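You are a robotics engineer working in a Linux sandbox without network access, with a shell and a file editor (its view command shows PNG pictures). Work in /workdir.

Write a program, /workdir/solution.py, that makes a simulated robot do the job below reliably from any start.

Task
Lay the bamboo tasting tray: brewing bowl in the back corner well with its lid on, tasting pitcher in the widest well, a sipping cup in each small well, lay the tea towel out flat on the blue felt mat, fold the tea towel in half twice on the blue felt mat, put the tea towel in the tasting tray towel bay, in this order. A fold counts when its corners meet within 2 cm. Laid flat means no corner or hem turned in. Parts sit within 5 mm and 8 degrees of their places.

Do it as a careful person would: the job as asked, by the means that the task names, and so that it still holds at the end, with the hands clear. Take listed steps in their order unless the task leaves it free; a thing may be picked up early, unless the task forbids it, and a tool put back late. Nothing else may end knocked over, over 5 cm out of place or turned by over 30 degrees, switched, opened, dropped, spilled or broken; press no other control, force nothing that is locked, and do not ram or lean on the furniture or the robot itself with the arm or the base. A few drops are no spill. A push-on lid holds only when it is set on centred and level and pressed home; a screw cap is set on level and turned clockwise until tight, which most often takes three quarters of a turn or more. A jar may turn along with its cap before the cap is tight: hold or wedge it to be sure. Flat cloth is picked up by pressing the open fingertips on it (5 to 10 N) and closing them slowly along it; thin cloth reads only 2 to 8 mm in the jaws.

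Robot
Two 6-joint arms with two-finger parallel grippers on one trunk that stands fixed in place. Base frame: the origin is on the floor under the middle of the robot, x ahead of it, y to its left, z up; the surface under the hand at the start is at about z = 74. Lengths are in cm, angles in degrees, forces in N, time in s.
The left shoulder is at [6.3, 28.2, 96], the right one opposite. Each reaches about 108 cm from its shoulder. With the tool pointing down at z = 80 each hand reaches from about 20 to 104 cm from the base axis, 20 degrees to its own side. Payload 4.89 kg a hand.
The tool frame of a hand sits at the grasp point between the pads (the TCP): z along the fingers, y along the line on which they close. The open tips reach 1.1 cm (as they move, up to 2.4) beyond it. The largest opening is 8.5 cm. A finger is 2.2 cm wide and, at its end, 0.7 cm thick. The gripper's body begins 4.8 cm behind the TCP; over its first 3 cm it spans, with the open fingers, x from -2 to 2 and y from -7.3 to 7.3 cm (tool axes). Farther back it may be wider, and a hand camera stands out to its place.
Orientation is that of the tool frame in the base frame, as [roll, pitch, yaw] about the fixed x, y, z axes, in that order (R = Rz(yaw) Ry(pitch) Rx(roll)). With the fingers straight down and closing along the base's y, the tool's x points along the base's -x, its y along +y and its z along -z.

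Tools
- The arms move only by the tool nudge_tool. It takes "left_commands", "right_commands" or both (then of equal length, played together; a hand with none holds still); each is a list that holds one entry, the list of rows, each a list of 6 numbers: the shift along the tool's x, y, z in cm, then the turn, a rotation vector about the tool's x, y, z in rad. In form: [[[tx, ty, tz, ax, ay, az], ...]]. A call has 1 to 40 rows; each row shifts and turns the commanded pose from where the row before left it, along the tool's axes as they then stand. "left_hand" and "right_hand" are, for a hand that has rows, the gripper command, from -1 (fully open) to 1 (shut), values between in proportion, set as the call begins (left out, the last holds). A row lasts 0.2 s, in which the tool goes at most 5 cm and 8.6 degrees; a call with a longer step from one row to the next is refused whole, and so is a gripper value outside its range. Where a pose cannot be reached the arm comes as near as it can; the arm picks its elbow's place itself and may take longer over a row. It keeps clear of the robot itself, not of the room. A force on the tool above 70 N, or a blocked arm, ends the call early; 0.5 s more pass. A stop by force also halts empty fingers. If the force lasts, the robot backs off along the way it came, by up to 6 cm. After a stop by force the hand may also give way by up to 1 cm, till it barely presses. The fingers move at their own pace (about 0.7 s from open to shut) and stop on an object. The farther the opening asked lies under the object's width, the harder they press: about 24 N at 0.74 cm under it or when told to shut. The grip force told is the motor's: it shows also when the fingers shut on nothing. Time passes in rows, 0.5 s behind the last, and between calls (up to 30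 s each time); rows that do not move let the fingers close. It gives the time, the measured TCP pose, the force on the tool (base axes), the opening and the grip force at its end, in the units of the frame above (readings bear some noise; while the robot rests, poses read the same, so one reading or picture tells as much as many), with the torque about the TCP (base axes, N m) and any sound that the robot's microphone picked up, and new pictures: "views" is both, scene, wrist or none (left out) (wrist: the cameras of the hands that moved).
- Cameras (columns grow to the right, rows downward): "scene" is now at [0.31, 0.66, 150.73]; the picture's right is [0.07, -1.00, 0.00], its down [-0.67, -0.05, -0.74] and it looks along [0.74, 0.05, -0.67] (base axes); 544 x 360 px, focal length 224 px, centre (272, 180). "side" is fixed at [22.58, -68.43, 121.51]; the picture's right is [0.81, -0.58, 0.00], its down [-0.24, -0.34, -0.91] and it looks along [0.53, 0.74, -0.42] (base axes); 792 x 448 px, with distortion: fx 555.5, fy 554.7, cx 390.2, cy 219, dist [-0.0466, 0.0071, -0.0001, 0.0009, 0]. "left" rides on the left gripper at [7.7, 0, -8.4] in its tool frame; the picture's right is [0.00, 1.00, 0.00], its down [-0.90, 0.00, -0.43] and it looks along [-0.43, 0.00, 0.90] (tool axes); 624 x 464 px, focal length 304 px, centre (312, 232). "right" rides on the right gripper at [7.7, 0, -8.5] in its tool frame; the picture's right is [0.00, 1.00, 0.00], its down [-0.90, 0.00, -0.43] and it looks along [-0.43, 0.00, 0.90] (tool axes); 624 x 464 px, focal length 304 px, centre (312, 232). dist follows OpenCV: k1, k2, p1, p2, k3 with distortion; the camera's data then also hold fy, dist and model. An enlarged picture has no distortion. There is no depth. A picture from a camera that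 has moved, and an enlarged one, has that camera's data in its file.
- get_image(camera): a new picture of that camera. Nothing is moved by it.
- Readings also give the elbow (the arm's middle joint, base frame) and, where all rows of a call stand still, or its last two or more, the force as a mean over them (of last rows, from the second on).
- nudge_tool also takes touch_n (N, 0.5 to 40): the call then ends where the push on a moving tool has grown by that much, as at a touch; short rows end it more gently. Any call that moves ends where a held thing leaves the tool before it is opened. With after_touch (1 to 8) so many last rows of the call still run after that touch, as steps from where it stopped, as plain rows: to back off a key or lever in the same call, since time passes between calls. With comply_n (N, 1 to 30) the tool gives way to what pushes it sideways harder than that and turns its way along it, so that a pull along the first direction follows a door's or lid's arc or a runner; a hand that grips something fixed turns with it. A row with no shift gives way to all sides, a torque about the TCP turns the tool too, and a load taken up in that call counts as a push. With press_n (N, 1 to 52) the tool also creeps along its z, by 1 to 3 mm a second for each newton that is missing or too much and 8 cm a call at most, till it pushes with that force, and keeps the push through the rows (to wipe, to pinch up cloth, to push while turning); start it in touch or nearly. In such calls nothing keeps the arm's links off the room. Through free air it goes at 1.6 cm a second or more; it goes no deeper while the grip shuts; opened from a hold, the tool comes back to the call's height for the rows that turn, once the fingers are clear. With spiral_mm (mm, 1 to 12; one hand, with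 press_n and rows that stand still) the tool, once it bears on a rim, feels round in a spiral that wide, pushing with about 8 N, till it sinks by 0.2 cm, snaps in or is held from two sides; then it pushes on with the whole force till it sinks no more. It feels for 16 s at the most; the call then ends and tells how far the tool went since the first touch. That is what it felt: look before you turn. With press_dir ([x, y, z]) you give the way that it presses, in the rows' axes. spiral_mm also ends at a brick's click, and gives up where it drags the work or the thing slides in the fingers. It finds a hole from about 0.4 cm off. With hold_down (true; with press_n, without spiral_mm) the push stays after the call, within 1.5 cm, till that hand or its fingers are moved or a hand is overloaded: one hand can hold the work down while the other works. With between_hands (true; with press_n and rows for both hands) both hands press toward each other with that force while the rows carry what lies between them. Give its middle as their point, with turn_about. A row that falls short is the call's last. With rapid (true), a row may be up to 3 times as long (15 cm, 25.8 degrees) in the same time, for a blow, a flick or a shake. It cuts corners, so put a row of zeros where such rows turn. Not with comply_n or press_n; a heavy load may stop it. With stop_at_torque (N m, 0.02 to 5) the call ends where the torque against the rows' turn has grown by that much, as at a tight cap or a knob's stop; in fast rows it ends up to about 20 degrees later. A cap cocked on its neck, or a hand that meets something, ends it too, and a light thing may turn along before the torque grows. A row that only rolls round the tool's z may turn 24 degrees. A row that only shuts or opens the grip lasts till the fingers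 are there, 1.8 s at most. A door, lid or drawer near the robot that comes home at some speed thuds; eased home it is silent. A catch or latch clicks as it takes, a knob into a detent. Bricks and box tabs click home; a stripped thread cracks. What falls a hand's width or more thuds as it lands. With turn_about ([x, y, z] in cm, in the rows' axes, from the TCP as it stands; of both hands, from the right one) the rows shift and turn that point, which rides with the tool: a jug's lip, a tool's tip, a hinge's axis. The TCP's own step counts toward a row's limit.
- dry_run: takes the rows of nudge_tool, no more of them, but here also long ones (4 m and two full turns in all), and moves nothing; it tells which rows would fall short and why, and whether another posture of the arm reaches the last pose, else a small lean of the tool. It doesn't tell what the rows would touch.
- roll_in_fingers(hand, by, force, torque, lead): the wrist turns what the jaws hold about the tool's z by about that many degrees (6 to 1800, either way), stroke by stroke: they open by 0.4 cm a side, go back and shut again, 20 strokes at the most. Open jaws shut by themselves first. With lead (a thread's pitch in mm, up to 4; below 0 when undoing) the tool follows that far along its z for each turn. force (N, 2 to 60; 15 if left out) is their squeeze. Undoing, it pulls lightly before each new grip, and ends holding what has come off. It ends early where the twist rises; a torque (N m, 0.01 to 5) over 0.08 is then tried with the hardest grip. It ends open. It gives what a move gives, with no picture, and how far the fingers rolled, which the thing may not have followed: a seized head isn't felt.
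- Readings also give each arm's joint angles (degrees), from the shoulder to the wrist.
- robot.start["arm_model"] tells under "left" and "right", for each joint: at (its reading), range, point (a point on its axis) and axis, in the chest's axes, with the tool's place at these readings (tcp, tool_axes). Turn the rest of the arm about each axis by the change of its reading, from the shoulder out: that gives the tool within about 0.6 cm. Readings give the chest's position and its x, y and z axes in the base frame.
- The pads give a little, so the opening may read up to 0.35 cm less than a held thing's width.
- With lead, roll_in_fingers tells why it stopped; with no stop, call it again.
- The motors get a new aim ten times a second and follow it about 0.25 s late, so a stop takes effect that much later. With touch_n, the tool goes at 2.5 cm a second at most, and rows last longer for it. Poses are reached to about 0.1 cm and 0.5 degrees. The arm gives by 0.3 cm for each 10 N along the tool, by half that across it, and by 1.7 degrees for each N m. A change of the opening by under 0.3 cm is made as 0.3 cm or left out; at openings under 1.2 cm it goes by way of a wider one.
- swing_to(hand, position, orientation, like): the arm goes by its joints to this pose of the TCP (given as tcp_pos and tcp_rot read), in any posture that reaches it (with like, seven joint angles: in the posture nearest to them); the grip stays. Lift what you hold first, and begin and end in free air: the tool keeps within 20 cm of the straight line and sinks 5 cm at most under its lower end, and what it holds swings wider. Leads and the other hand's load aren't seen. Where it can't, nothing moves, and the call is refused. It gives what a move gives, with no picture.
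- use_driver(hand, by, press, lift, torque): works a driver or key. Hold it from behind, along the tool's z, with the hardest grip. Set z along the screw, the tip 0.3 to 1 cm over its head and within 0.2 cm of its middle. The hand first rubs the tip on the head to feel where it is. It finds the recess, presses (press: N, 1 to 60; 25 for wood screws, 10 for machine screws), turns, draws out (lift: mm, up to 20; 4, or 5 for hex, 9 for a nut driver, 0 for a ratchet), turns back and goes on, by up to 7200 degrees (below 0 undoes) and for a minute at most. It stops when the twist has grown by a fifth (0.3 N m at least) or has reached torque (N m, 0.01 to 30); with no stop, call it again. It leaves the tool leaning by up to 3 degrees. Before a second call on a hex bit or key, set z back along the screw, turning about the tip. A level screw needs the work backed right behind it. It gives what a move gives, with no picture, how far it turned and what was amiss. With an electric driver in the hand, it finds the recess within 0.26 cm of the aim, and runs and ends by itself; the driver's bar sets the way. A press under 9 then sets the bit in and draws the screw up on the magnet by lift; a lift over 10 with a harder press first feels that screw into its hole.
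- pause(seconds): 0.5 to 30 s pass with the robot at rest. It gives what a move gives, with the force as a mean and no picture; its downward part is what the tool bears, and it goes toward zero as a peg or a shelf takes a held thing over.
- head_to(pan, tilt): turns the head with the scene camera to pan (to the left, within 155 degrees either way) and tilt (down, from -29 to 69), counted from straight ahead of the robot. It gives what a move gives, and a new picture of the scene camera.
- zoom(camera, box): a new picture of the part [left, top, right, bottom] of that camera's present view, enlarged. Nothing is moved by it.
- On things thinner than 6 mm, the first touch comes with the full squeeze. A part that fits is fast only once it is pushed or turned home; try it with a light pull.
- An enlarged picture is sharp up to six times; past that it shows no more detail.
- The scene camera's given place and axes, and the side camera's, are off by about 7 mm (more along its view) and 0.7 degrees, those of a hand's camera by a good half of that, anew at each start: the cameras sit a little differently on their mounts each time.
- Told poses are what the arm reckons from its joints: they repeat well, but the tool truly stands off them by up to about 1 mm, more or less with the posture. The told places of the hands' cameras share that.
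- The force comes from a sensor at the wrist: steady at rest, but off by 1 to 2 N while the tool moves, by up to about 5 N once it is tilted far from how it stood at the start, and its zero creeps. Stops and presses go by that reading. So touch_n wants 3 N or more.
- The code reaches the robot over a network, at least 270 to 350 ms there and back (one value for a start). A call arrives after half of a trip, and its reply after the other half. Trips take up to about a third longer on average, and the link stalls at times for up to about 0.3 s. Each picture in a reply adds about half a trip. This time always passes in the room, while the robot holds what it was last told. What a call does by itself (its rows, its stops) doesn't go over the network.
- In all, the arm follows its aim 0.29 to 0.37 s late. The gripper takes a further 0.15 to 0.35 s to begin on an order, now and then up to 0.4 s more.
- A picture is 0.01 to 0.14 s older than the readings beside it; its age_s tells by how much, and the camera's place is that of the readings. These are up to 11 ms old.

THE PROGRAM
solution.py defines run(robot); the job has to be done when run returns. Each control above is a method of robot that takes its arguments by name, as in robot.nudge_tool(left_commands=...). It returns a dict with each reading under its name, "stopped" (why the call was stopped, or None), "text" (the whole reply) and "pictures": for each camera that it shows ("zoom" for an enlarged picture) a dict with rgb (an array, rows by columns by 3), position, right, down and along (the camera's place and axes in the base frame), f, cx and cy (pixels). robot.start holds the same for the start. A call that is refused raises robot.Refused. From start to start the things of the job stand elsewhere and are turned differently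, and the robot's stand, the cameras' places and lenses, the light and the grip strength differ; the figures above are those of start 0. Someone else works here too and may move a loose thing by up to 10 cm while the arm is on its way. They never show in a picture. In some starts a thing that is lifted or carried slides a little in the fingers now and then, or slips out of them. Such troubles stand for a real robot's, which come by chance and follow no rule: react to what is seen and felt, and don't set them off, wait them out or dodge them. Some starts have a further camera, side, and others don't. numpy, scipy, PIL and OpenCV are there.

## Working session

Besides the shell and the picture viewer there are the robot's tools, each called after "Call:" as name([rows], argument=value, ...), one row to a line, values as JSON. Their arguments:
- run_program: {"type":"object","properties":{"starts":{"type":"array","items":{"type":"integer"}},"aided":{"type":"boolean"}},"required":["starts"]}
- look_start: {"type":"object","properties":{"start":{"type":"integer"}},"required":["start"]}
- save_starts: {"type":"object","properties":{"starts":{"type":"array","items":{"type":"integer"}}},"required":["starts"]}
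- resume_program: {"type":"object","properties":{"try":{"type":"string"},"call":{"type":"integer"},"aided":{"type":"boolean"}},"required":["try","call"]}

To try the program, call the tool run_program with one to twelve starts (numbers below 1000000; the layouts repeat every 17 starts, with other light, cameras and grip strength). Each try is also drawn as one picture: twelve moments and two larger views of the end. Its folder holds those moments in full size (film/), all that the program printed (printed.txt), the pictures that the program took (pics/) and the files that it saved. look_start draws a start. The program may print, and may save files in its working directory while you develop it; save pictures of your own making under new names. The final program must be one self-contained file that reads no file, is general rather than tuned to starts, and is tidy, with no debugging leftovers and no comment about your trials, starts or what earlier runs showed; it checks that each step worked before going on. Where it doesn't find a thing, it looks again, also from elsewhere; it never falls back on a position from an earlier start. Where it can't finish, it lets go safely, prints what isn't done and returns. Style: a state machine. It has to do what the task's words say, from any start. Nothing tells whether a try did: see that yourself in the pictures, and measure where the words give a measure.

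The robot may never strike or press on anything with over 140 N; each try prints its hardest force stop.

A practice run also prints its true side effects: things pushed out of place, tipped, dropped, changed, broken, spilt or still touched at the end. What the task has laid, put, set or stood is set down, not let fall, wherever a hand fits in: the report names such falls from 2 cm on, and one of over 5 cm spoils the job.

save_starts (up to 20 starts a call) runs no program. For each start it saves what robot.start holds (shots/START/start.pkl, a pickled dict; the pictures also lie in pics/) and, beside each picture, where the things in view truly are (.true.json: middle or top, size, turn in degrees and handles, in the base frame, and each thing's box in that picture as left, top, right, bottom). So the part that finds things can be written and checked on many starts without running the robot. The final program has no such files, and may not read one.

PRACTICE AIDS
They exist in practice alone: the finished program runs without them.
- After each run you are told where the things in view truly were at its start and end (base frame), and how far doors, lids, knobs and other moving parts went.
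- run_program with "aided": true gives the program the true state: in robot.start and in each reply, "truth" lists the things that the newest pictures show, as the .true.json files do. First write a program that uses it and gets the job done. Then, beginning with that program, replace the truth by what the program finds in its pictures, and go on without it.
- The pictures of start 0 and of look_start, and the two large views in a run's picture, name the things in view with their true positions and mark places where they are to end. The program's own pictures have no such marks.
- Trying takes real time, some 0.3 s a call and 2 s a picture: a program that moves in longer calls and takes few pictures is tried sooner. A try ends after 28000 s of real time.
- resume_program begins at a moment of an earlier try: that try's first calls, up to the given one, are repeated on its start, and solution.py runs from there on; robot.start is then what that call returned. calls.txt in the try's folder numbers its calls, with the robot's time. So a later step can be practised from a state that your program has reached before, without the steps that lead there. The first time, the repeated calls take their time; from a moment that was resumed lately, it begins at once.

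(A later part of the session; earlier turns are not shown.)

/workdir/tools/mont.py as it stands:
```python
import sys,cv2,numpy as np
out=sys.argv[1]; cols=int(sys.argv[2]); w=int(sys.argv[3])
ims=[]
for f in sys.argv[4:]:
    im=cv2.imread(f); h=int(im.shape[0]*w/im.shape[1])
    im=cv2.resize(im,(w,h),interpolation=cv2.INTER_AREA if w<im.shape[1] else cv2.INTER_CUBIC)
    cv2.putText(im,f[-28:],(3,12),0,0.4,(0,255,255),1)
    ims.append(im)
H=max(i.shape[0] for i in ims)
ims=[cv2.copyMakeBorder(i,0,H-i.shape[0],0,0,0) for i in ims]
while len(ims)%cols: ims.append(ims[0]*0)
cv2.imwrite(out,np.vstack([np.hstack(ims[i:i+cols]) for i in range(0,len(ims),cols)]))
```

View /workdir/out/m.png

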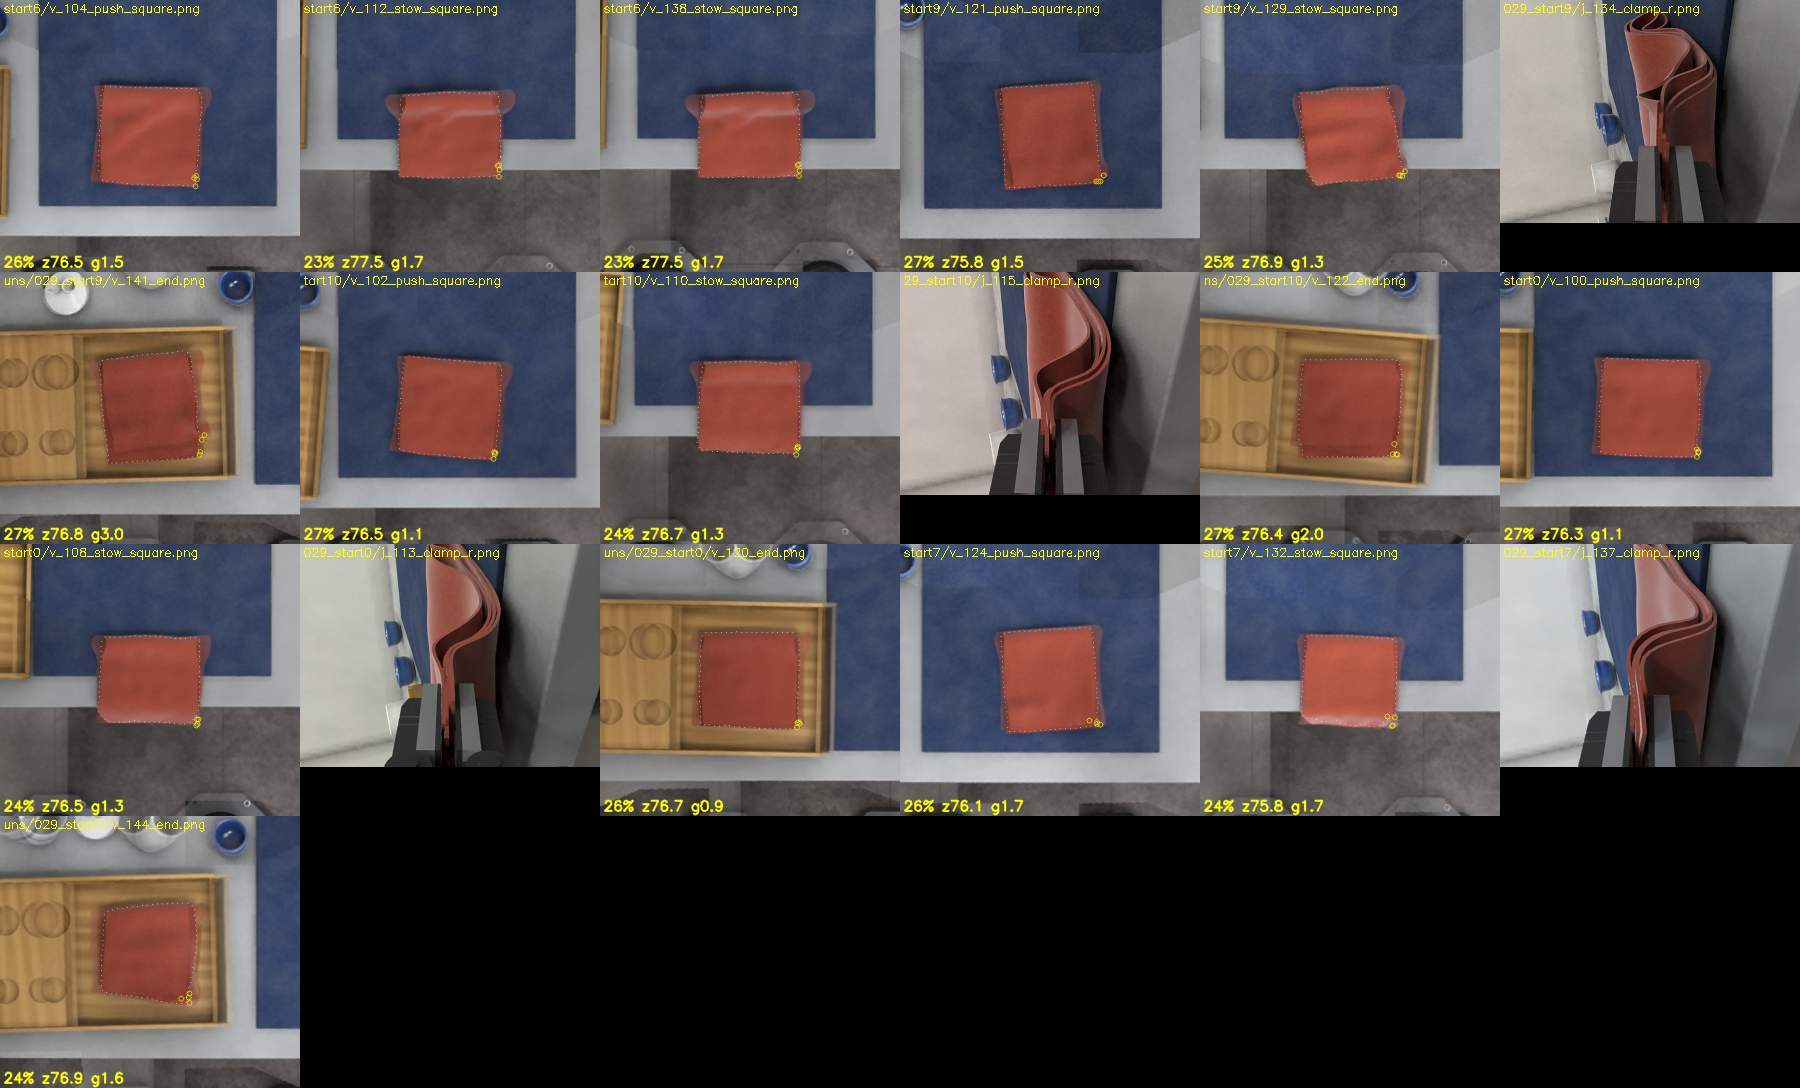

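```bash
cd /workdir && sed -n '/^LOOK 5[0-9]/,$p' runs/029_start2/log.txt | grep -v " pic " | cut -c1-190 | head -60; python3 tools/mont.py out/m.png 5 360 runs/029_start2/v_*.png runs/029_start4/v_*spread*.png runs/029_start4/v_*fold_once*.png runs/029_start9/v_0[5-8]*.png
```

```text
LOOK 58 spread_towel area 717 [80.24 -3.33] 2.1 [30.49 24.28] fill 0.97 True max 0 0.89 76.0 {} [[94.7, 9.2, 74.5], [95.0, -13.3, 74.5], [65.6, -13.4, 74.5], [65.4, 8.2, 75.2]]
  [59 t=116.9 224s n=12 ] l [92.72, 8.27, 81.63] F[-0.6, -0.1, 0.3] w=3.63 g=0.1 r [66.95, 7.38, 81.81] F[0.5, 0.2, 0.0] w=3.55 g=0.1 
  [62 t=121.0 230s n=10 {'touch_n': 4}] l [92.85, 8.24, 77.21] F[-0.8, 0.2, 0.3] w=3.63 g=0.0 r [66.84, 7.16, 77.17] F[0.7, 1.1, 0.0] w=3.55 g=0.1 
      tw [[94.7, 9.2, 74.5], [95.0, -13.3, 74.5], [65.6, -13.4, 74.5], [65.4, 8.1, 75.2]] 76.0 0.89
  [63 t=122.7 235s n=4 {'press_n': 7.0}] l [92.87, 8.2, 76.75] F[-3.0, -0.6, 7.3] w=3.67 g=1.3 r [66.89, 7.18, 76.82] F[-1.7, 0.3, 8.8] w=3.59 g=0.9 
      tw [[94.7, 9.2, 74.5], [95.0, -13.3, 74.5], [65.6, -13.4, 74.5], [65.4, 8.0, 75.5]] 76.0 0.89
  [64 t=124.9 243s n=2 {'press_n': 7.0}] l [92.87, 8.13, 76.93] F[-0.8, -2.0, 6.6] w=0.16 g=35.7 r [66.91, 7.24, 76.96] F[1.2, 1.8, 7.4] w=0.16 g=36.1 
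      tw [[94.2, 8.2, 74.5], [95.1, -13.1, 74.5], [65.9, -13.3, 74.5], [65.9, 7.1, 76.0]] 76.0 0.87
  [65 t=126.3 251s n=2 ] l [92.87, 8.26, 77.07] F[-0.5, -0.3, 0.6] w=0.16 g=35.7 r [66.91, 7.12, 77.15] F[0.7, 1.0, -0.2] w=0.16 g=35.2 
      tw [[94.2, 8.2, 74.5], [95.1, -13.0, 74.5], [65.9, -13.2, 74.5], [65.9, 7.0, 76.2]] 76.2 0.87
TOOK [(0.16, 35.7), (0.16, 35.2)]
  [66 t=130.5 273s n=22 ] l [86.7, 9.84, 99.68] F[-0.2, -0.1, 0.4] w=0.0 g=28.8 r [74.73, -12.15, 99.59] F[-0.2, 1.2, 0.3] w=0.16 g=35.7 stopped in row 16 (left hand): the held thing left th
      tw [[71.6, -0.2, 74.5], [95.9, -2.3, 74.5], [69.6, -15.4, 74.5], [74.3, -13.1, 98.6]] 98.6 0.35
PRINT spread_towel: stopped in row 16 (left hand): the held thing left the tool; the commanded pose is now the measured one
  [67 t=134.5 288s n=15 ] l [81.27, 5.43, 78.79] F[-0.4, -0.2, 0.3] w=0.0 g=28.9 r [69.26, -16.54, 78.8] F[0.2, 1.2, 0.1] w=0.16 g=35.9 
      tw [[73.7, -6.2, 74.5], [95.9, -2.3, 74.5], [69.4, -14.7, 74.5], [68.8, -17.5, 77.9]] 78.8 0.41
  [68 t=136.4 293s n=2 ] r [69.26, -16.53, 78.81] F[0.9, 1.5, 0.1] w=3.98 g=0.2 
      tw [[73.7, -6.2, 74.5], [95.9, -2.3, 74.5], [69.4, -14.7, 74.5], [67.8, -16.9, 75.3]] 78.5 0.41
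  [69 t=139.0 296s n=8 ] r [69.25, -16.49, 86.79] F[0.8, 0.6, -0.1] w=3.98 g=0.1 
  [70 t=140.6 298s n=3 ] l [81.3, 5.49, 88.97] F[-0.3, 0.1, -0.2] w=0.0 g=28.9 
  [71 t=143.0 300s n=1 ] l [81.29, 5.47, 88.96] F[-0.2, 0.0, -0.2] w=8.5 g=0.1 
  [72 t=144.2 301s n=1 ] r [69.23, -16.5, 89.04] F[0.8, 1.9, -0.9] w=3.98 g=0.1 
  [73 t=145.9 302s n=1 ] r [69.24, -16.5, 89.04] F[0.8, 1.7, -1.2] w=8.5 g=0.0 
  [74 t=147.9 304s n=5 ] l [78.38, 7.67, 103.4] F[0.0, -0.2, 0.0] w=8.5 g=0.0 r [78.26, -14.38, 103.36] F[0.3, 0.4, -0.5] w=8.5 g=0.0 
LOOK 76 spread_towel area 299 [81.63 -8.43] -39.3 [13.86 29.99] fill 0.72 True max 2.8 0.41 78.5 {'23': 2.8} [[73.7, -6.2, 74.5], [95.9, -2.3, 74.5], [69.4, -14.7, 74.5], [67.8, -16.9, 75.3]
  [77 t=152.1 310s n=9 ] l [89.82, 1.72, 81.75] F[-0.7, -0.5, 0.6] w=3.59 g=0.0 r [70.52, -14.84, 81.67] F[0.5, 1.0, -0.2] w=3.59 g=0.0 
  [80 t=156.1 317s n=10 {'touch_n': 4}] l [89.95, 1.61, 77.23] F[-0.6, -0.3, 1.1] w=3.59 g=0.5 r [70.48, -14.92, 77.19] F[0.3, 1.2, -0.2] w=3.59 g=0.1 
      tw [[73.7, -6.2, 74.5], [95.8, -2.1, 74.5], [69.4, -14.7, 74.5], [68.1, -16.8, 75.3]] 78.3 0.41
  [81 t=157.9 322s n=4 {'press_n': 7.0}] l [90.04, 1.59, 76.92] F[-1.3, 0.1, 5.1] w=3.59 g=0.1 r [70.5, -14.96, 76.91] F[-0.4, 0.2, 6.0] w=3.63 g=0.8 
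      tw [[73.7, -6.2, 74.5], [95.8, -2.1, 74.5], [69.4, -14.6, 74.5], [68.1, -16.7, 75.3]] 78.4 0.41
  [82 t=159.6 327s n=4 {'press_n': 7.0}] l [90.06, 1.57, 76.91] F[-1.9, 0.2, 5.4] w=3.59 g=0.5 r [70.55, -14.98, 76.9] F[-0.7, -0.9, 7.8] w=3.63 g=0.9 
      tw [[73.7, -6.2, 74.5], [95.8, -2.1, 74.5], [69.4, -14.6, 74.5], [68.1, -16.7, 75.4]] 78.4 0.41
  [83 t=161.6 335s n=2 {'press_n': 7.0}] l [90.07, 1.59, 77.08] F[-1.5, -1.5, 8.3] w=0.59 g=35.8 r [70.55, -14.89, 77.07] F[1.2, 0.7, 7.6] w=0.27 g=35.7 
      tw [[72.9, -4.5, 74.5], [95.3, -1.9, 74.5], [70.1, -15.5, 74.9], [69.0, -17.2, 77.2]] 78.4 0.37
  [84 t=163.0 341s n=2 ] l [90.05, 1.64, 77.26] F[-1.8, -1.4, 0.5] w=0.23 g=35.9 r [70.53, -14.87, 77.29] F[0.9, 1.3, 0.2] w=0.27 g=36.0 
      tw [[73.0, -4.4, 74.5], [95.1, -1.7, 74.5], [70.1, -15.5, 75.1], [69.1, -17.2, 77.4]] 78.5 0.36
TOOK [(0.23, 35.9), (0.27, 36.0)]
  [85 t=167.5 360s n=17 ] l [81.07, 7.05, 107.83] F[0.0, -0.2, 0.0] w=0.23 g=35.9 r [80.87, -18.21, 107.69] F[1.5, 0.8, -0.8] w=0.27 g=36.2 
      tw [[76.6, -9.3, 101.9], [82.3, 9.3, 100.9], [80.8, -19.0, 105.5], [81.4, -20.9, 107.8]] 107.8 0.21
  [86 t=169.1 366s n=3 ] l [81.08, 7.05, 107.83] F[-0.1, -0.2, 0.1] w=0.23 g=36.4 r [80.86, -18.21, 107.69] F[1.6, 1.0, -0.5] w=0.27 g=36.7 
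  [87 t=170.4 371s n=2 ] l [80.99, 7.61, 107.74] F[-0.2, -1.5, 0.0] w=0.23 g=35.9 r [81.04, -18.63, 107.82] F[0.1, 2.9, -0.2] w=0.27 g=36.1 
      tw [[78.0, -9.3, 102.0], [81.8, 9.2, 100.7], [81.0, -19.4, 105.6], [81.5, -21.4, 107.8]] 107.9 0.21
  [88 t=172.0 377s n=3 ] l [81.0, 7.62, 107.74] F[-0.2, -1.7, 0.0] w=0.23 g=35.5 r [81.05, -18.63, 107.81] F[0.3, 2.9, -0.5] w=0.27 g=35.7 
      tw [[78.1, -9.3, 102.0], [81.8, 9.2, 100.7], [81.0, -19.4, 105.6], [81.5, -21.4, 107.8]] 107.9 0.21
  [89 t=179.9 412s n=34 ] l [66.76, 7.28, 78.2] F[0.0, -0.4, 0.1] w=0.23 g=35.5 r [66.78, -18.33, 78.28] F[0.7, 1.3, -0.3] w=0.27 g=36.0 
      tw [[67.7, -9.5, 74.5], [71.8, 9.4, 74.5], [66.7, -19.1, 76.1], [67.0, -21.1, 78.3]] 78.8 0.31
  [90 t=182.3 417s n=2 ] l [66.76, 7.29, 78.19] F[-0.2, 0.0, 0.1] w=5.5 g=0.0 r [66.78, -18.33, 78.28] F[0.5, 0.8, 0.0] w=5.5 g=0.0 
      tw [[67.8, -9.5, 74.5], [72.1, 9.1, 74.5], [65.4, -19.2, 74.5], [65.4, -21.5, 75.0]] 78.3 0.35
  [91 t=184.8 420s n=8 ] l [66.77, 7.28, 86.21] F[-0.3, -0.1, 0.0] w=5.5 g=0.0 r [66.74, -18.34, 86.22] F[1.2, 1.1, -0.3] w=5.5 g=0.0 
  [92 t=187.0 422s n=6 ] l [78.92, 5.51, 103.38] F[-0.2, -0.1, -0.1] w=8.5 g=0.1 r [79.0, -16.46, 103.35] F[0.7, 1.1, -0.7] w=8.5 g=0.0 
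LOOK 94 spread_towel area 272 [68.28 -5.76] 7.7 [11.78 29.98] fill 0.77 True max 2.4 0.35 78.3 {'23': 2.4} [[67.8, -9.5, 74.5], [72.1, 9.1, 74.5], [65.4, -19.2, 74.5], [65.4, -21.5, 75.0]]
PRINT Not done: lay the towel out flat on the mat; fold the towel in half; fold it in half again; put it in the bay
END 1 {'find_mat': 1, 'calibrate_cameras': 1, 'inspect_tray': 1, 'find_towel': 1, 'inspect_towel': 4, 'spread_towel': 4} None
```

View /workdir/out/m.png

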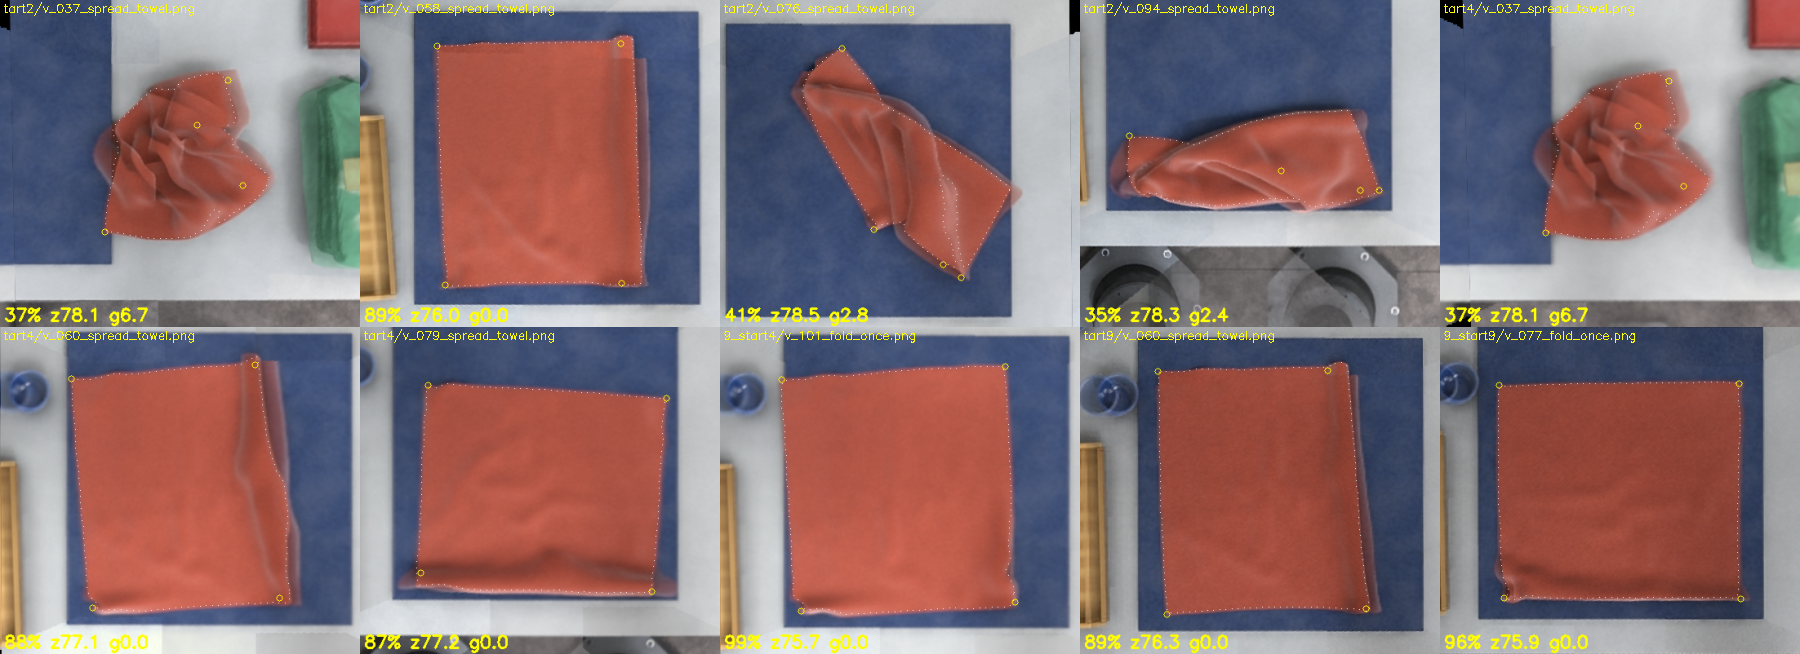

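```bash
cd /workdir && ls && wc -l src/*.py dev/*.py
```

```text
__pycache__
dev
out
pics
runs
shots
solution.py
src
start0
tools
   133 src/p0_geometry.py
   267 src/p1_robot.py
    54 src/p2_mat.py
   243 src/p3_tray.py
   111 src/p4_serve.py
   145 src/p5_towel.py
   202 src/p6_cloth.py
   151 src/p7_fold.py
   324 src/p8_job.py
   132 dev/base.py
    32 dev/common.py
    54 dev/data.py
    41 dev/dbg.py
    19 dev/e1.py
    75 dev/e10.py
    18 dev/e11.py
    40 dev/e12.py
    64 dev/e13.py
    41 dev/e14.py
    56 dev/e15.py
    69 dev/e16.py
   114 dev/e17.py
   114 dev/e18.py
    17 dev/e2.py
    34 dev/e3.py
    21 dev/e4.py
    23 dev/e5.py
    46 dev/e6.py
    22 dev/e7.py
    18 dev/e8.py
    19 dev/e9.py
    25 dev/fold1.py
    44 dev/h.py
   232 dev/p6_flip.py
    26 dev/tw.py
    10 dev/x.py
  3036 total
```

```bash
cd /workdir && cat src/p0*.py src/p1*.py
```

```text
"""Lay the bamboo tasting tray, then spread, fold and stow the tea towel.

Lengths are in cm, angles in degrees, places in the robot's base frame.
"""
from collections import Counter
from dataclasses import dataclass, replace
from functools import cached_property
from itertools import combinations, permutations, product

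import cv2
import numpy as np
from scipy import ndimage
from scipy.optimize import least_squares
from scipy.spatial.transform import Rotation

HANDS = ("left", "right")
SIDE = {"left": 1.0, "right": -1.0}
UP = np.array([0.0, 0.0, 1.0])
FINGERS_DOWN = np.diag([-1.0, 1.0, -1.0])
TABLE_Z = 74.0
MAX_OPENING = 8.5
MAT_Z = TABLE_Z + 0.4
# The table top's extent about the middle of the mat, and how far the walls stand off it.
TABLE_FRONT, TABLE_BACK, TABLE_LEFT = -22.5, 32.5, 63.5
WALL_GAP = 1.7

# Colours as hue, spread of the hue and least saturation.
BLUE = (222, 25, 0.25)
BAMBOO = (36, 13, 0.28)
RED = (5, 17, 0.30)


class Trouble(Exception):
    """A step cannot be carried out."""


class Lost(Trouble):
    """The towel is not where it was looked for."""


# ---------------------------------------------------------------- geometry

def unit(v):
    v = np.asarray(v, float)
    return v / max(np.linalg.norm(v), 1e-9)


def dist(a, b):
    return float(np.linalg.norm(np.asarray(a, float) - b))


def heading(v):
    return float(np.degrees(np.arctan2(v[1], v[0])))


def direction(angle):
    return np.array([np.cos(np.radians(angle)), np.sin(np.radians(angle))])


def wrap(angle, period=360.0):
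    return (angle + period / 2) % period - period / 2


def lifted(xy, z):
    """Points of the plane, put at height z."""
    xy = np.asarray(xy, float)[..., :2]
    return np.concatenate([xy, np.broadcast_to(z, xy.shape[:-1])[..., None]], -1)


def turn(axis, angle):
    return Rotation.from_rotvec(unit(axis) * np.radians(angle)).as_matrix()


def tool_down(yaw=0.0, lean=0.0):
    """Fingers down and closing across the heading yaw; a positive lean points them along it."""
    return turn(UP, yaw) @ turn((0, -1, 0), lean) @ FINGERS_DOWN


def tip_reach(opening):
    """How far the fingertips stand beyond the TCP."""
    return 2.4 - 5.7 * (1 - np.sqrt(1 - ((opening / 2 - 0.55) / 5.7) ** 2))


def gripper_points(position, rotation, opening):
    """Points on the outside of the fingers, the gripper's body and the camera."""
    tip, pad = tip_reach(opening), opening / 2
    profile = [(1.1, pad, tip), (1.1, pad + 0.7, tip), (1.1, pad + 0.9, tip - 1.5), (1.1, pad + 1.3, tip - 3),
               (1.6, pad + 2.8, tip - 4.5), (2.0, pad + 3.1, -4.8), (2.0, pad / 2, -4.8), (10.0, 2.2, -8.0)]
    local = [(x * across, y * side, z) for x, y, z in profile for across in (-1, 0, 1) for side in (-1, 1)
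             if x < 5 or across > 0]
    return position + np.array(local) @ rotation.T


def beads(a, b, radius, count):
    """A capsule as rows of x, y, z, radius."""
    return np.column_stack([np.linspace(a, b, count), np.full(count, radius)])


def gap(first, second):
    """The least clearance between two sets of spheres."""
    apart = np.linalg.norm(first[:, None, :3] - second[None, :, :3], axis=-1)
    return float((apart - first[:, None, 3] - second[None, :, 3]).min())


@dataclass
class Rect:
    """A rectangle in the plane; size[0] runs along the heading yaw."""
    centre: np.ndarray
    yaw: float
    size: np.ndarray

    @classmethod
    def around(cls, points):
        """The smallest rectangle round the points, with its yaw within 45 degrees of straight ahead."""
        centre, size, angle = cv2.minAreaRect(np.asarray(points, np.float32))
        yaw = wrap(angle, 90.0)
        return cls(np.array(centre), yaw, np.array(size if round((angle - yaw) / 90) % 2 == 0 else size[::-1]))

    @property
    def axes(self):
        return np.array([direction(self.yaw), direction(self.yaw + 90)])

    def at(self, *local):
        return self.centre + np.array(local) @ self.axes

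    def local(self, points):
        return (np.asarray(points, float)[..., :2] - self.centre) @ self.axes.T

    def outside(self, points):
        """How far the points lie outside the rectangle; negative inside."""
        return (np.abs(self.local(points)) - self.size / 2).max(-1)




# ---------------------------------------------------------------- arms and cameras

class Arm:
    """Closed-form kinematics of one arm, in the elbow-up posture that it starts in."""

    def __init__(self, start, hand):
        model = start["arm_model"][hand]
        point, axis = np.array(model["point"]), np.array(model["axis"])
        self.base = point[0] + start["chest position"]
        self.side = SIDE[hand]
        across = axis[1]

        def in_plane(v):
            return np.linalg.norm(v - across * (v @ across))

        self.upper = in_plane(point[3] - point[1])
        self.fore = in_plane(point[4] - point[3])
        self.offset = abs((point[5] - point[0]) @ across)
        self.wrist_link = abs((point[6] - point[5]) @ axis[5])
        self.tool_link = abs((model["tcp"] - point[5]) @ axis[6])

    def solve(self, position, rotation):
        """The joints' places for a tool pose, the reach left over and the wrist's roll."""
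        wrist = position - self.tool_link * rotation[:, 2]
        flat = (wrist - self.base)[:2]
        swing = np.degrees(np.arcsin(min(1.0, self.offset / np.linalg.norm(flat))))
        ahead = lifted(direction(heading(flat) + self.side * swing), 0.0)
        left = np.cross(UP, ahead)
        link = unit(np.cross(rotation[:, 2], left))
        knuckle = wrist - self.wrist_link * link
        end = knuckle + self.side * self.offset * left
        span = dist(end, self.base)
        along = (span ** 2 + self.upper ** 2 - self.fore ** 2) / (2 * span)
        chord = unit(end - self.base)
        rise = np.sqrt(max(self.upper ** 2 - along ** 2, 0.0))
        return dict(wrist=wrist, knuckle=knuckle, end=end, outward=self.side * left,
                    elbow=self.base + along * chord + rise * np.cross(chord, left),
                    spare=self.upper + self.fore - span,
                    roll=np.degrees(np.arctan2(rotation[:, 1] @ link, -rotation[:, 0] @ link)))

    def reaches(self, position, rotation):
        joints = self.solve(position, rotation)
        return joints["spare"] > 0.3 and abs(joints["roll"]) < 171

    def blendable(self, position, rotation):
        """A pose as place, yaw and lean, so that blends of two never wind the wrist past its stop."""
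        *_, z, w = Rotation.from_matrix(rotation @ FINGERS_DOWN).as_quat()
        ahead = heading(position - self.base) + 10 * self.side
        yaw = ahead + wrap(np.degrees(2 * np.arctan2(z, w)) - ahead)
        lean = Rotation.from_matrix(turn(UP, -yaw) @ rotation @ FINGERS_DOWN).as_rotvec()
        return np.r_[position, np.radians(yaw), lean[:2]]

    @staticmethod
    def unblended(numbers):
        spin = Rotation.from_rotvec(numbers[3] * UP) * Rotation.from_rotvec([*numbers[4:], 0.0])
        return numbers[:3], spin.as_matrix() @ FINGERS_DOWN

    def spheres(self, position, rotation):
        """The forearm, the wrist, the gripper's body and the camera."""
        j = self.solve(position, rotation)
        link = unit(j["wrist"] - j["knuckle"])

        def on_tool(*local):
            return position + rotation @ local

        return np.vstack([
            beads(j["elbow"], j["elbow"] - 14 * j["outward"], 5.8, 3),
            beads(j["elbow"], j["end"], 4.2, 9),
            beads(j["end"] + 2 * j["outward"], j["knuckle"], 4.2, 5),
            beads(j["knuckle"] - 2 * link, j["wrist"], 4.2, 4),
            beads(j["wrist"] - 2 * rotation[:, 2], on_tool(0, 0, -11), 4.3, 5),
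            beads(on_tool(0, -4.5, -6), on_tool(0, 4.5, -6), 2.6, 4),
            beads(on_tool(8, 0, -9.5), on_tool(8, 0, -9.5), 3.0, 1)])


def white_balance(rgb):
    """Gains that make the pale, bright parts of a picture grey."""
    colours = rgb[::4, ::4].reshape(-1, 3) + 1.0
    pale = colours[colours.min(1) > 0.68 * colours.max(1)]
    if len(pale) < 200:
        return np.ones(3)
    pale = pale[pale.sum(1) >= np.percentile(pale.sum(1), 60)]
    return 1 / np.median(pale / pale.mean(1, keepdims=True), 0)


@dataclass
class View:
    """A picture with the pose and the lens of its camera."""
    rgb: np.ndarray
    position: np.ndarray
    axes: np.ndarray
    focal: float
    centre: np.ndarray
    clear: np.ndarray

    @classmethod
    def of(cls, picture, gains):
        axes = np.column_stack([picture["right"], picture["down"], picture["along"]])
        rgb = (picture["rgb"] * gains / 255).astype(np.float32)
        return cls(rgb, np.array(picture["position"], float), Rotation.from_matrix(axes).as_matrix(),
                   picture["f"], np.array([picture["cx"], picture["cy"]]), np.ones(rgb.shape[:2], np.float32))

    def without_fingers(self, position, rotation, opening=MAX_OPENING):
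        """The same picture with the gripper marked as hiding what lies behind it."""
        clear = self.clear.copy()
        tip, pad = tip_reach(opening), opening / 2
        boxes = [((-2.0, 2.0), (-7.6, 7.6), (-6.5, -4.7))]
        for side in (-1, 1):
            boxes.append(((-1.35, 1.35), (side * (pad - 0.2), side * (pad + 1.0)), (-3.5, tip + 0.25)))
            boxes.append(((-1.7, 1.7), (side * (pad - 0.5), side * (pad + 3.3)), (-5.0, tip - 4.1)))
        for box in boxes:
            corners = self.project(position + np.array(list(product(*box))) @ rotation.T)
            cv2.fillConvexPoly(clear, cv2.convexHull(np.clip(corners, -9999, 9999).astype(np.int32)), 0.0)
        return replace(self, clear=clear)

    @cached_property
    def hsv(self):
        return cv2.cvtColor(cv2.GaussianBlur(self.rgb, (0, 0), 0.8), cv2.COLOR_RGB2HSV)

    def coloured(self, colour):
        """1 where the picture shows that colour, else 0."""
        hue, spread, saturation = colour
        return ((np.abs(wrap(self.hsv[..., 0] - hue)) < spread) & (self.hsv[..., 1] > saturation)
                & (self.hsv[..., 2] > 0.07)).astype(np.float32)

    def shifted(self, error):
        """The same picture with a mounting error (cm and rad, in the camera's axes) taken out."""
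        return replace(self, position=self.position + self.axes @ error[:3],
                       axes=self.axes @ Rotation.from_rotvec(error[3:6]).as_matrix())

    def project(self, points):
        local = (np.asarray(points, float) - self.position) @ self.axes
        return self.centre + self.focal * local[..., :2] / np.maximum(local[..., 2:], 1e-3)

    def rays(self, pixels):
        return lifted((np.asarray(pixels, float) - self.centre) / self.focal, 1.0) @ self.axes.T

    def on_plane(self, pixels, z):
        rays = self.rays(pixels)
        return (self.position + rays * (z - self.position[2]) / rays[..., 2:])[..., :2]

    def sample(self, image, points, outside=0.0):
        """The values of an image of this view's size at a 2-D array of points."""
        uv = np.clip(self.project(points) - 0.5, -9, 9999).astype(np.float32)
        return cv2.remap(image, uv[..., 0], uv[..., 1], cv2.INTER_LINEAR,
                         borderMode=cv2.BORDER_CONSTANT, borderValue=(outside,) * 3)


class Body:
    """The robot's controls in terms of poses in the base frame. A path is a list of (position, rotation)."""

    def __init__(self, robot):
        self.robot = robot
        self.state = robot.start
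        self.arm = {hand: Arm(robot.start, hand) for hand in HANDS}
        self.camera_error = {hand: np.zeros(6) for hand in HANDS}
        self.gains = {name: white_balance(picture["rgb"]) for name, picture in robot.start["pictures"].items()}
        self.walls = np.full(2, np.inf)

    def position(self, hand):
        return np.array(self.state[hand + "_tcp_pos"], float)

    def rotation(self, hand):
        return Rotation.from_euler("xyz", self.state[hand + "_tcp_rot"], degrees=True).as_matrix()

    def pose(self, hand):
        return self.position(hand), self.rotation(hand)

    def opening(self, hand):
        return self.state[hand + "_grip_width"]

    def squeeze(self, hand):
        return self.state[hand + "_finger_force"]

    def force(self, hand):
        return np.array(self.state.get(hand + "_mean force", self.state[hand + "_ft_force"]), float)

    def look(self, hand):
        picture = self.robot.get_image(camera=hand)["pictures"][hand]
        view = View.of(picture, self.gains[hand]).shifted(self.camera_error[hand])
        return view.without_fingers(*self.pose(hand), self.opening(hand))

    def room(self, poses):
        """The least clearance of the arms from the walls and from each other; negative if out of reach."""
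        if not all(self.arm[hand].reaches(*pose) for hand, pose in poses.items()):
            return -9.0
        balls = {hand: self.arm[hand].spheres(*poses.get(hand, self.pose(hand))) for hand in HANDS}
        return min(gap(*balls.values()), *((self.walls - balls[hand][:, :2] - balls[hand][:, 3:]).min()
                                           for hand in poses))

    def steps(self, paths, step=4.5, start=None):
        """The poses, row by row, that take the hands along their paths in step with each other."""
        now = {hand: self.arm[hand].blendable(*(start[hand] if start else self.pose(hand))) for hand in paths}
        steps = []
        for goals in zip(*paths.values()):
            ends = {hand: self.arm[hand].blendable(*goal) for hand, goal in zip(paths, goals)}
            legs = [ends[hand] - now[hand] for hand in paths]
            count = max(max(np.linalg.norm(leg[:3]) / step, (abs(leg[3]) + np.linalg.norm(leg[4:])) / 0.148)
                        for leg in legs)
            for share in np.linspace(0, 1, int(count) + 2)[1:]:
                steps.append({hand: Arm.unblended(now[hand] + share * leg) for hand, leg in zip(paths, legs)})
            now = ends
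        return steps

    def is_free(self, paths, start=None):
        return all(self.room(poses) > 0.3 for poses in self.steps(paths, start=start))

    def move(self, paths, step=4.5, opening=None, settle=0, **options):
        """Follow the paths; gives the reason if the hands did not get to their ends."""
        rows = {hand: [] for hand in paths}
        last = {hand: self.pose(hand) for hand in paths}
        for poses in self.steps(paths, step):
            for hand, (position, rotation) in poses.items():
                before, axes = last[hand]
                rows[hand].append([*((position - before) @ axes).tolist(),
                                   *Rotation.from_matrix(axes.T @ rotation).as_rotvec().tolist()])
            last = poses
        rows = {hand: part + [[0.0] * 6] * settle for hand, part in rows.items()}
        for first in range(0, len(next(iter(rows.values()))), 40):
            call = {hand + "_commands": [part[first:first + 40]] for hand, part in rows.items()}
            if opening is not None and first == 0:
                call.update({hand + "_hand": float(1 - 2 * opening / MAX_OPENING) for hand in rows})
            self.state = self.robot.nudge_tool(**call, **options)
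            if self.state["stopped"]:
                return self.state["stopped"]
        if "press_n" not in options and any(
                dist(self.position(hand), position) > 1.0 or np.trace(self.rotation(hand).T @ rotation) < 2.99
                for hand, (position, rotation) in last.items()):
            return "the arm fell short"
        return None

    def go(self, paths, **options):
        """A move through free air, which has to be possible and to arrive."""
        if not self.is_free(paths):
            raise Trouble("no free way for the arm")
        reason = self.move(paths, **options)
        if reason:
            raise Trouble(reason)

    def travel(self, hand, pose, **options):
        """Go to a pose above the table, by way of open space where the straight way is not free."""
        here, base = self.pose(hand), self.arm[hand].base
        z = max(here[0][2], pose[0][2], TABLE_Z + 20)
        ways = [[pose]]
        for hub in (lifted(base[:2] + 72 * unit((pose[0] - base)[:2]), z), np.array([68.0, 24.0 * SIDE[hand], z])):
            ways += [[(hub, here[1]), (hub, pose[1]), pose], [(hub, tool_down()), (hub, pose[1]), pose]]
        self.go({hand: next((way for way in ways if self.is_free({hand: way})), ways[0])}, **options)

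    def travel_both(self, poses, **options):
        """Both hands go to poses above the table: together if they can, else one makes way for the other."""
        if self.is_free({hand: [pose] for hand, pose in poses.items()}):
            return self.go({hand: [pose] for hand, pose in poses.items()}, **options)
        for hand in sorted(HANDS, key=lambda hand: -SIDE[hand] * self.position(hand)[1]):
            self.travel(hand, (np.array([64.0, 40.0 * SIDE[hand], TABLE_Z + 28]), tool_down()), **options)
        for hand, pose in poses.items():
            self.travel(hand, pose, **options)

    def hold(self, hands, rows=1, **options):
        """Rows that stand still, for working the fingers or pressing."""
        return self.move({hand: [] for hand in hands}, settle=rows, **options)

    def shift(self, hands, by, **options):
        return self.move({hand: [(self.position(hand) + by, self.rotation(hand))] for hand in hands}, **options)
```

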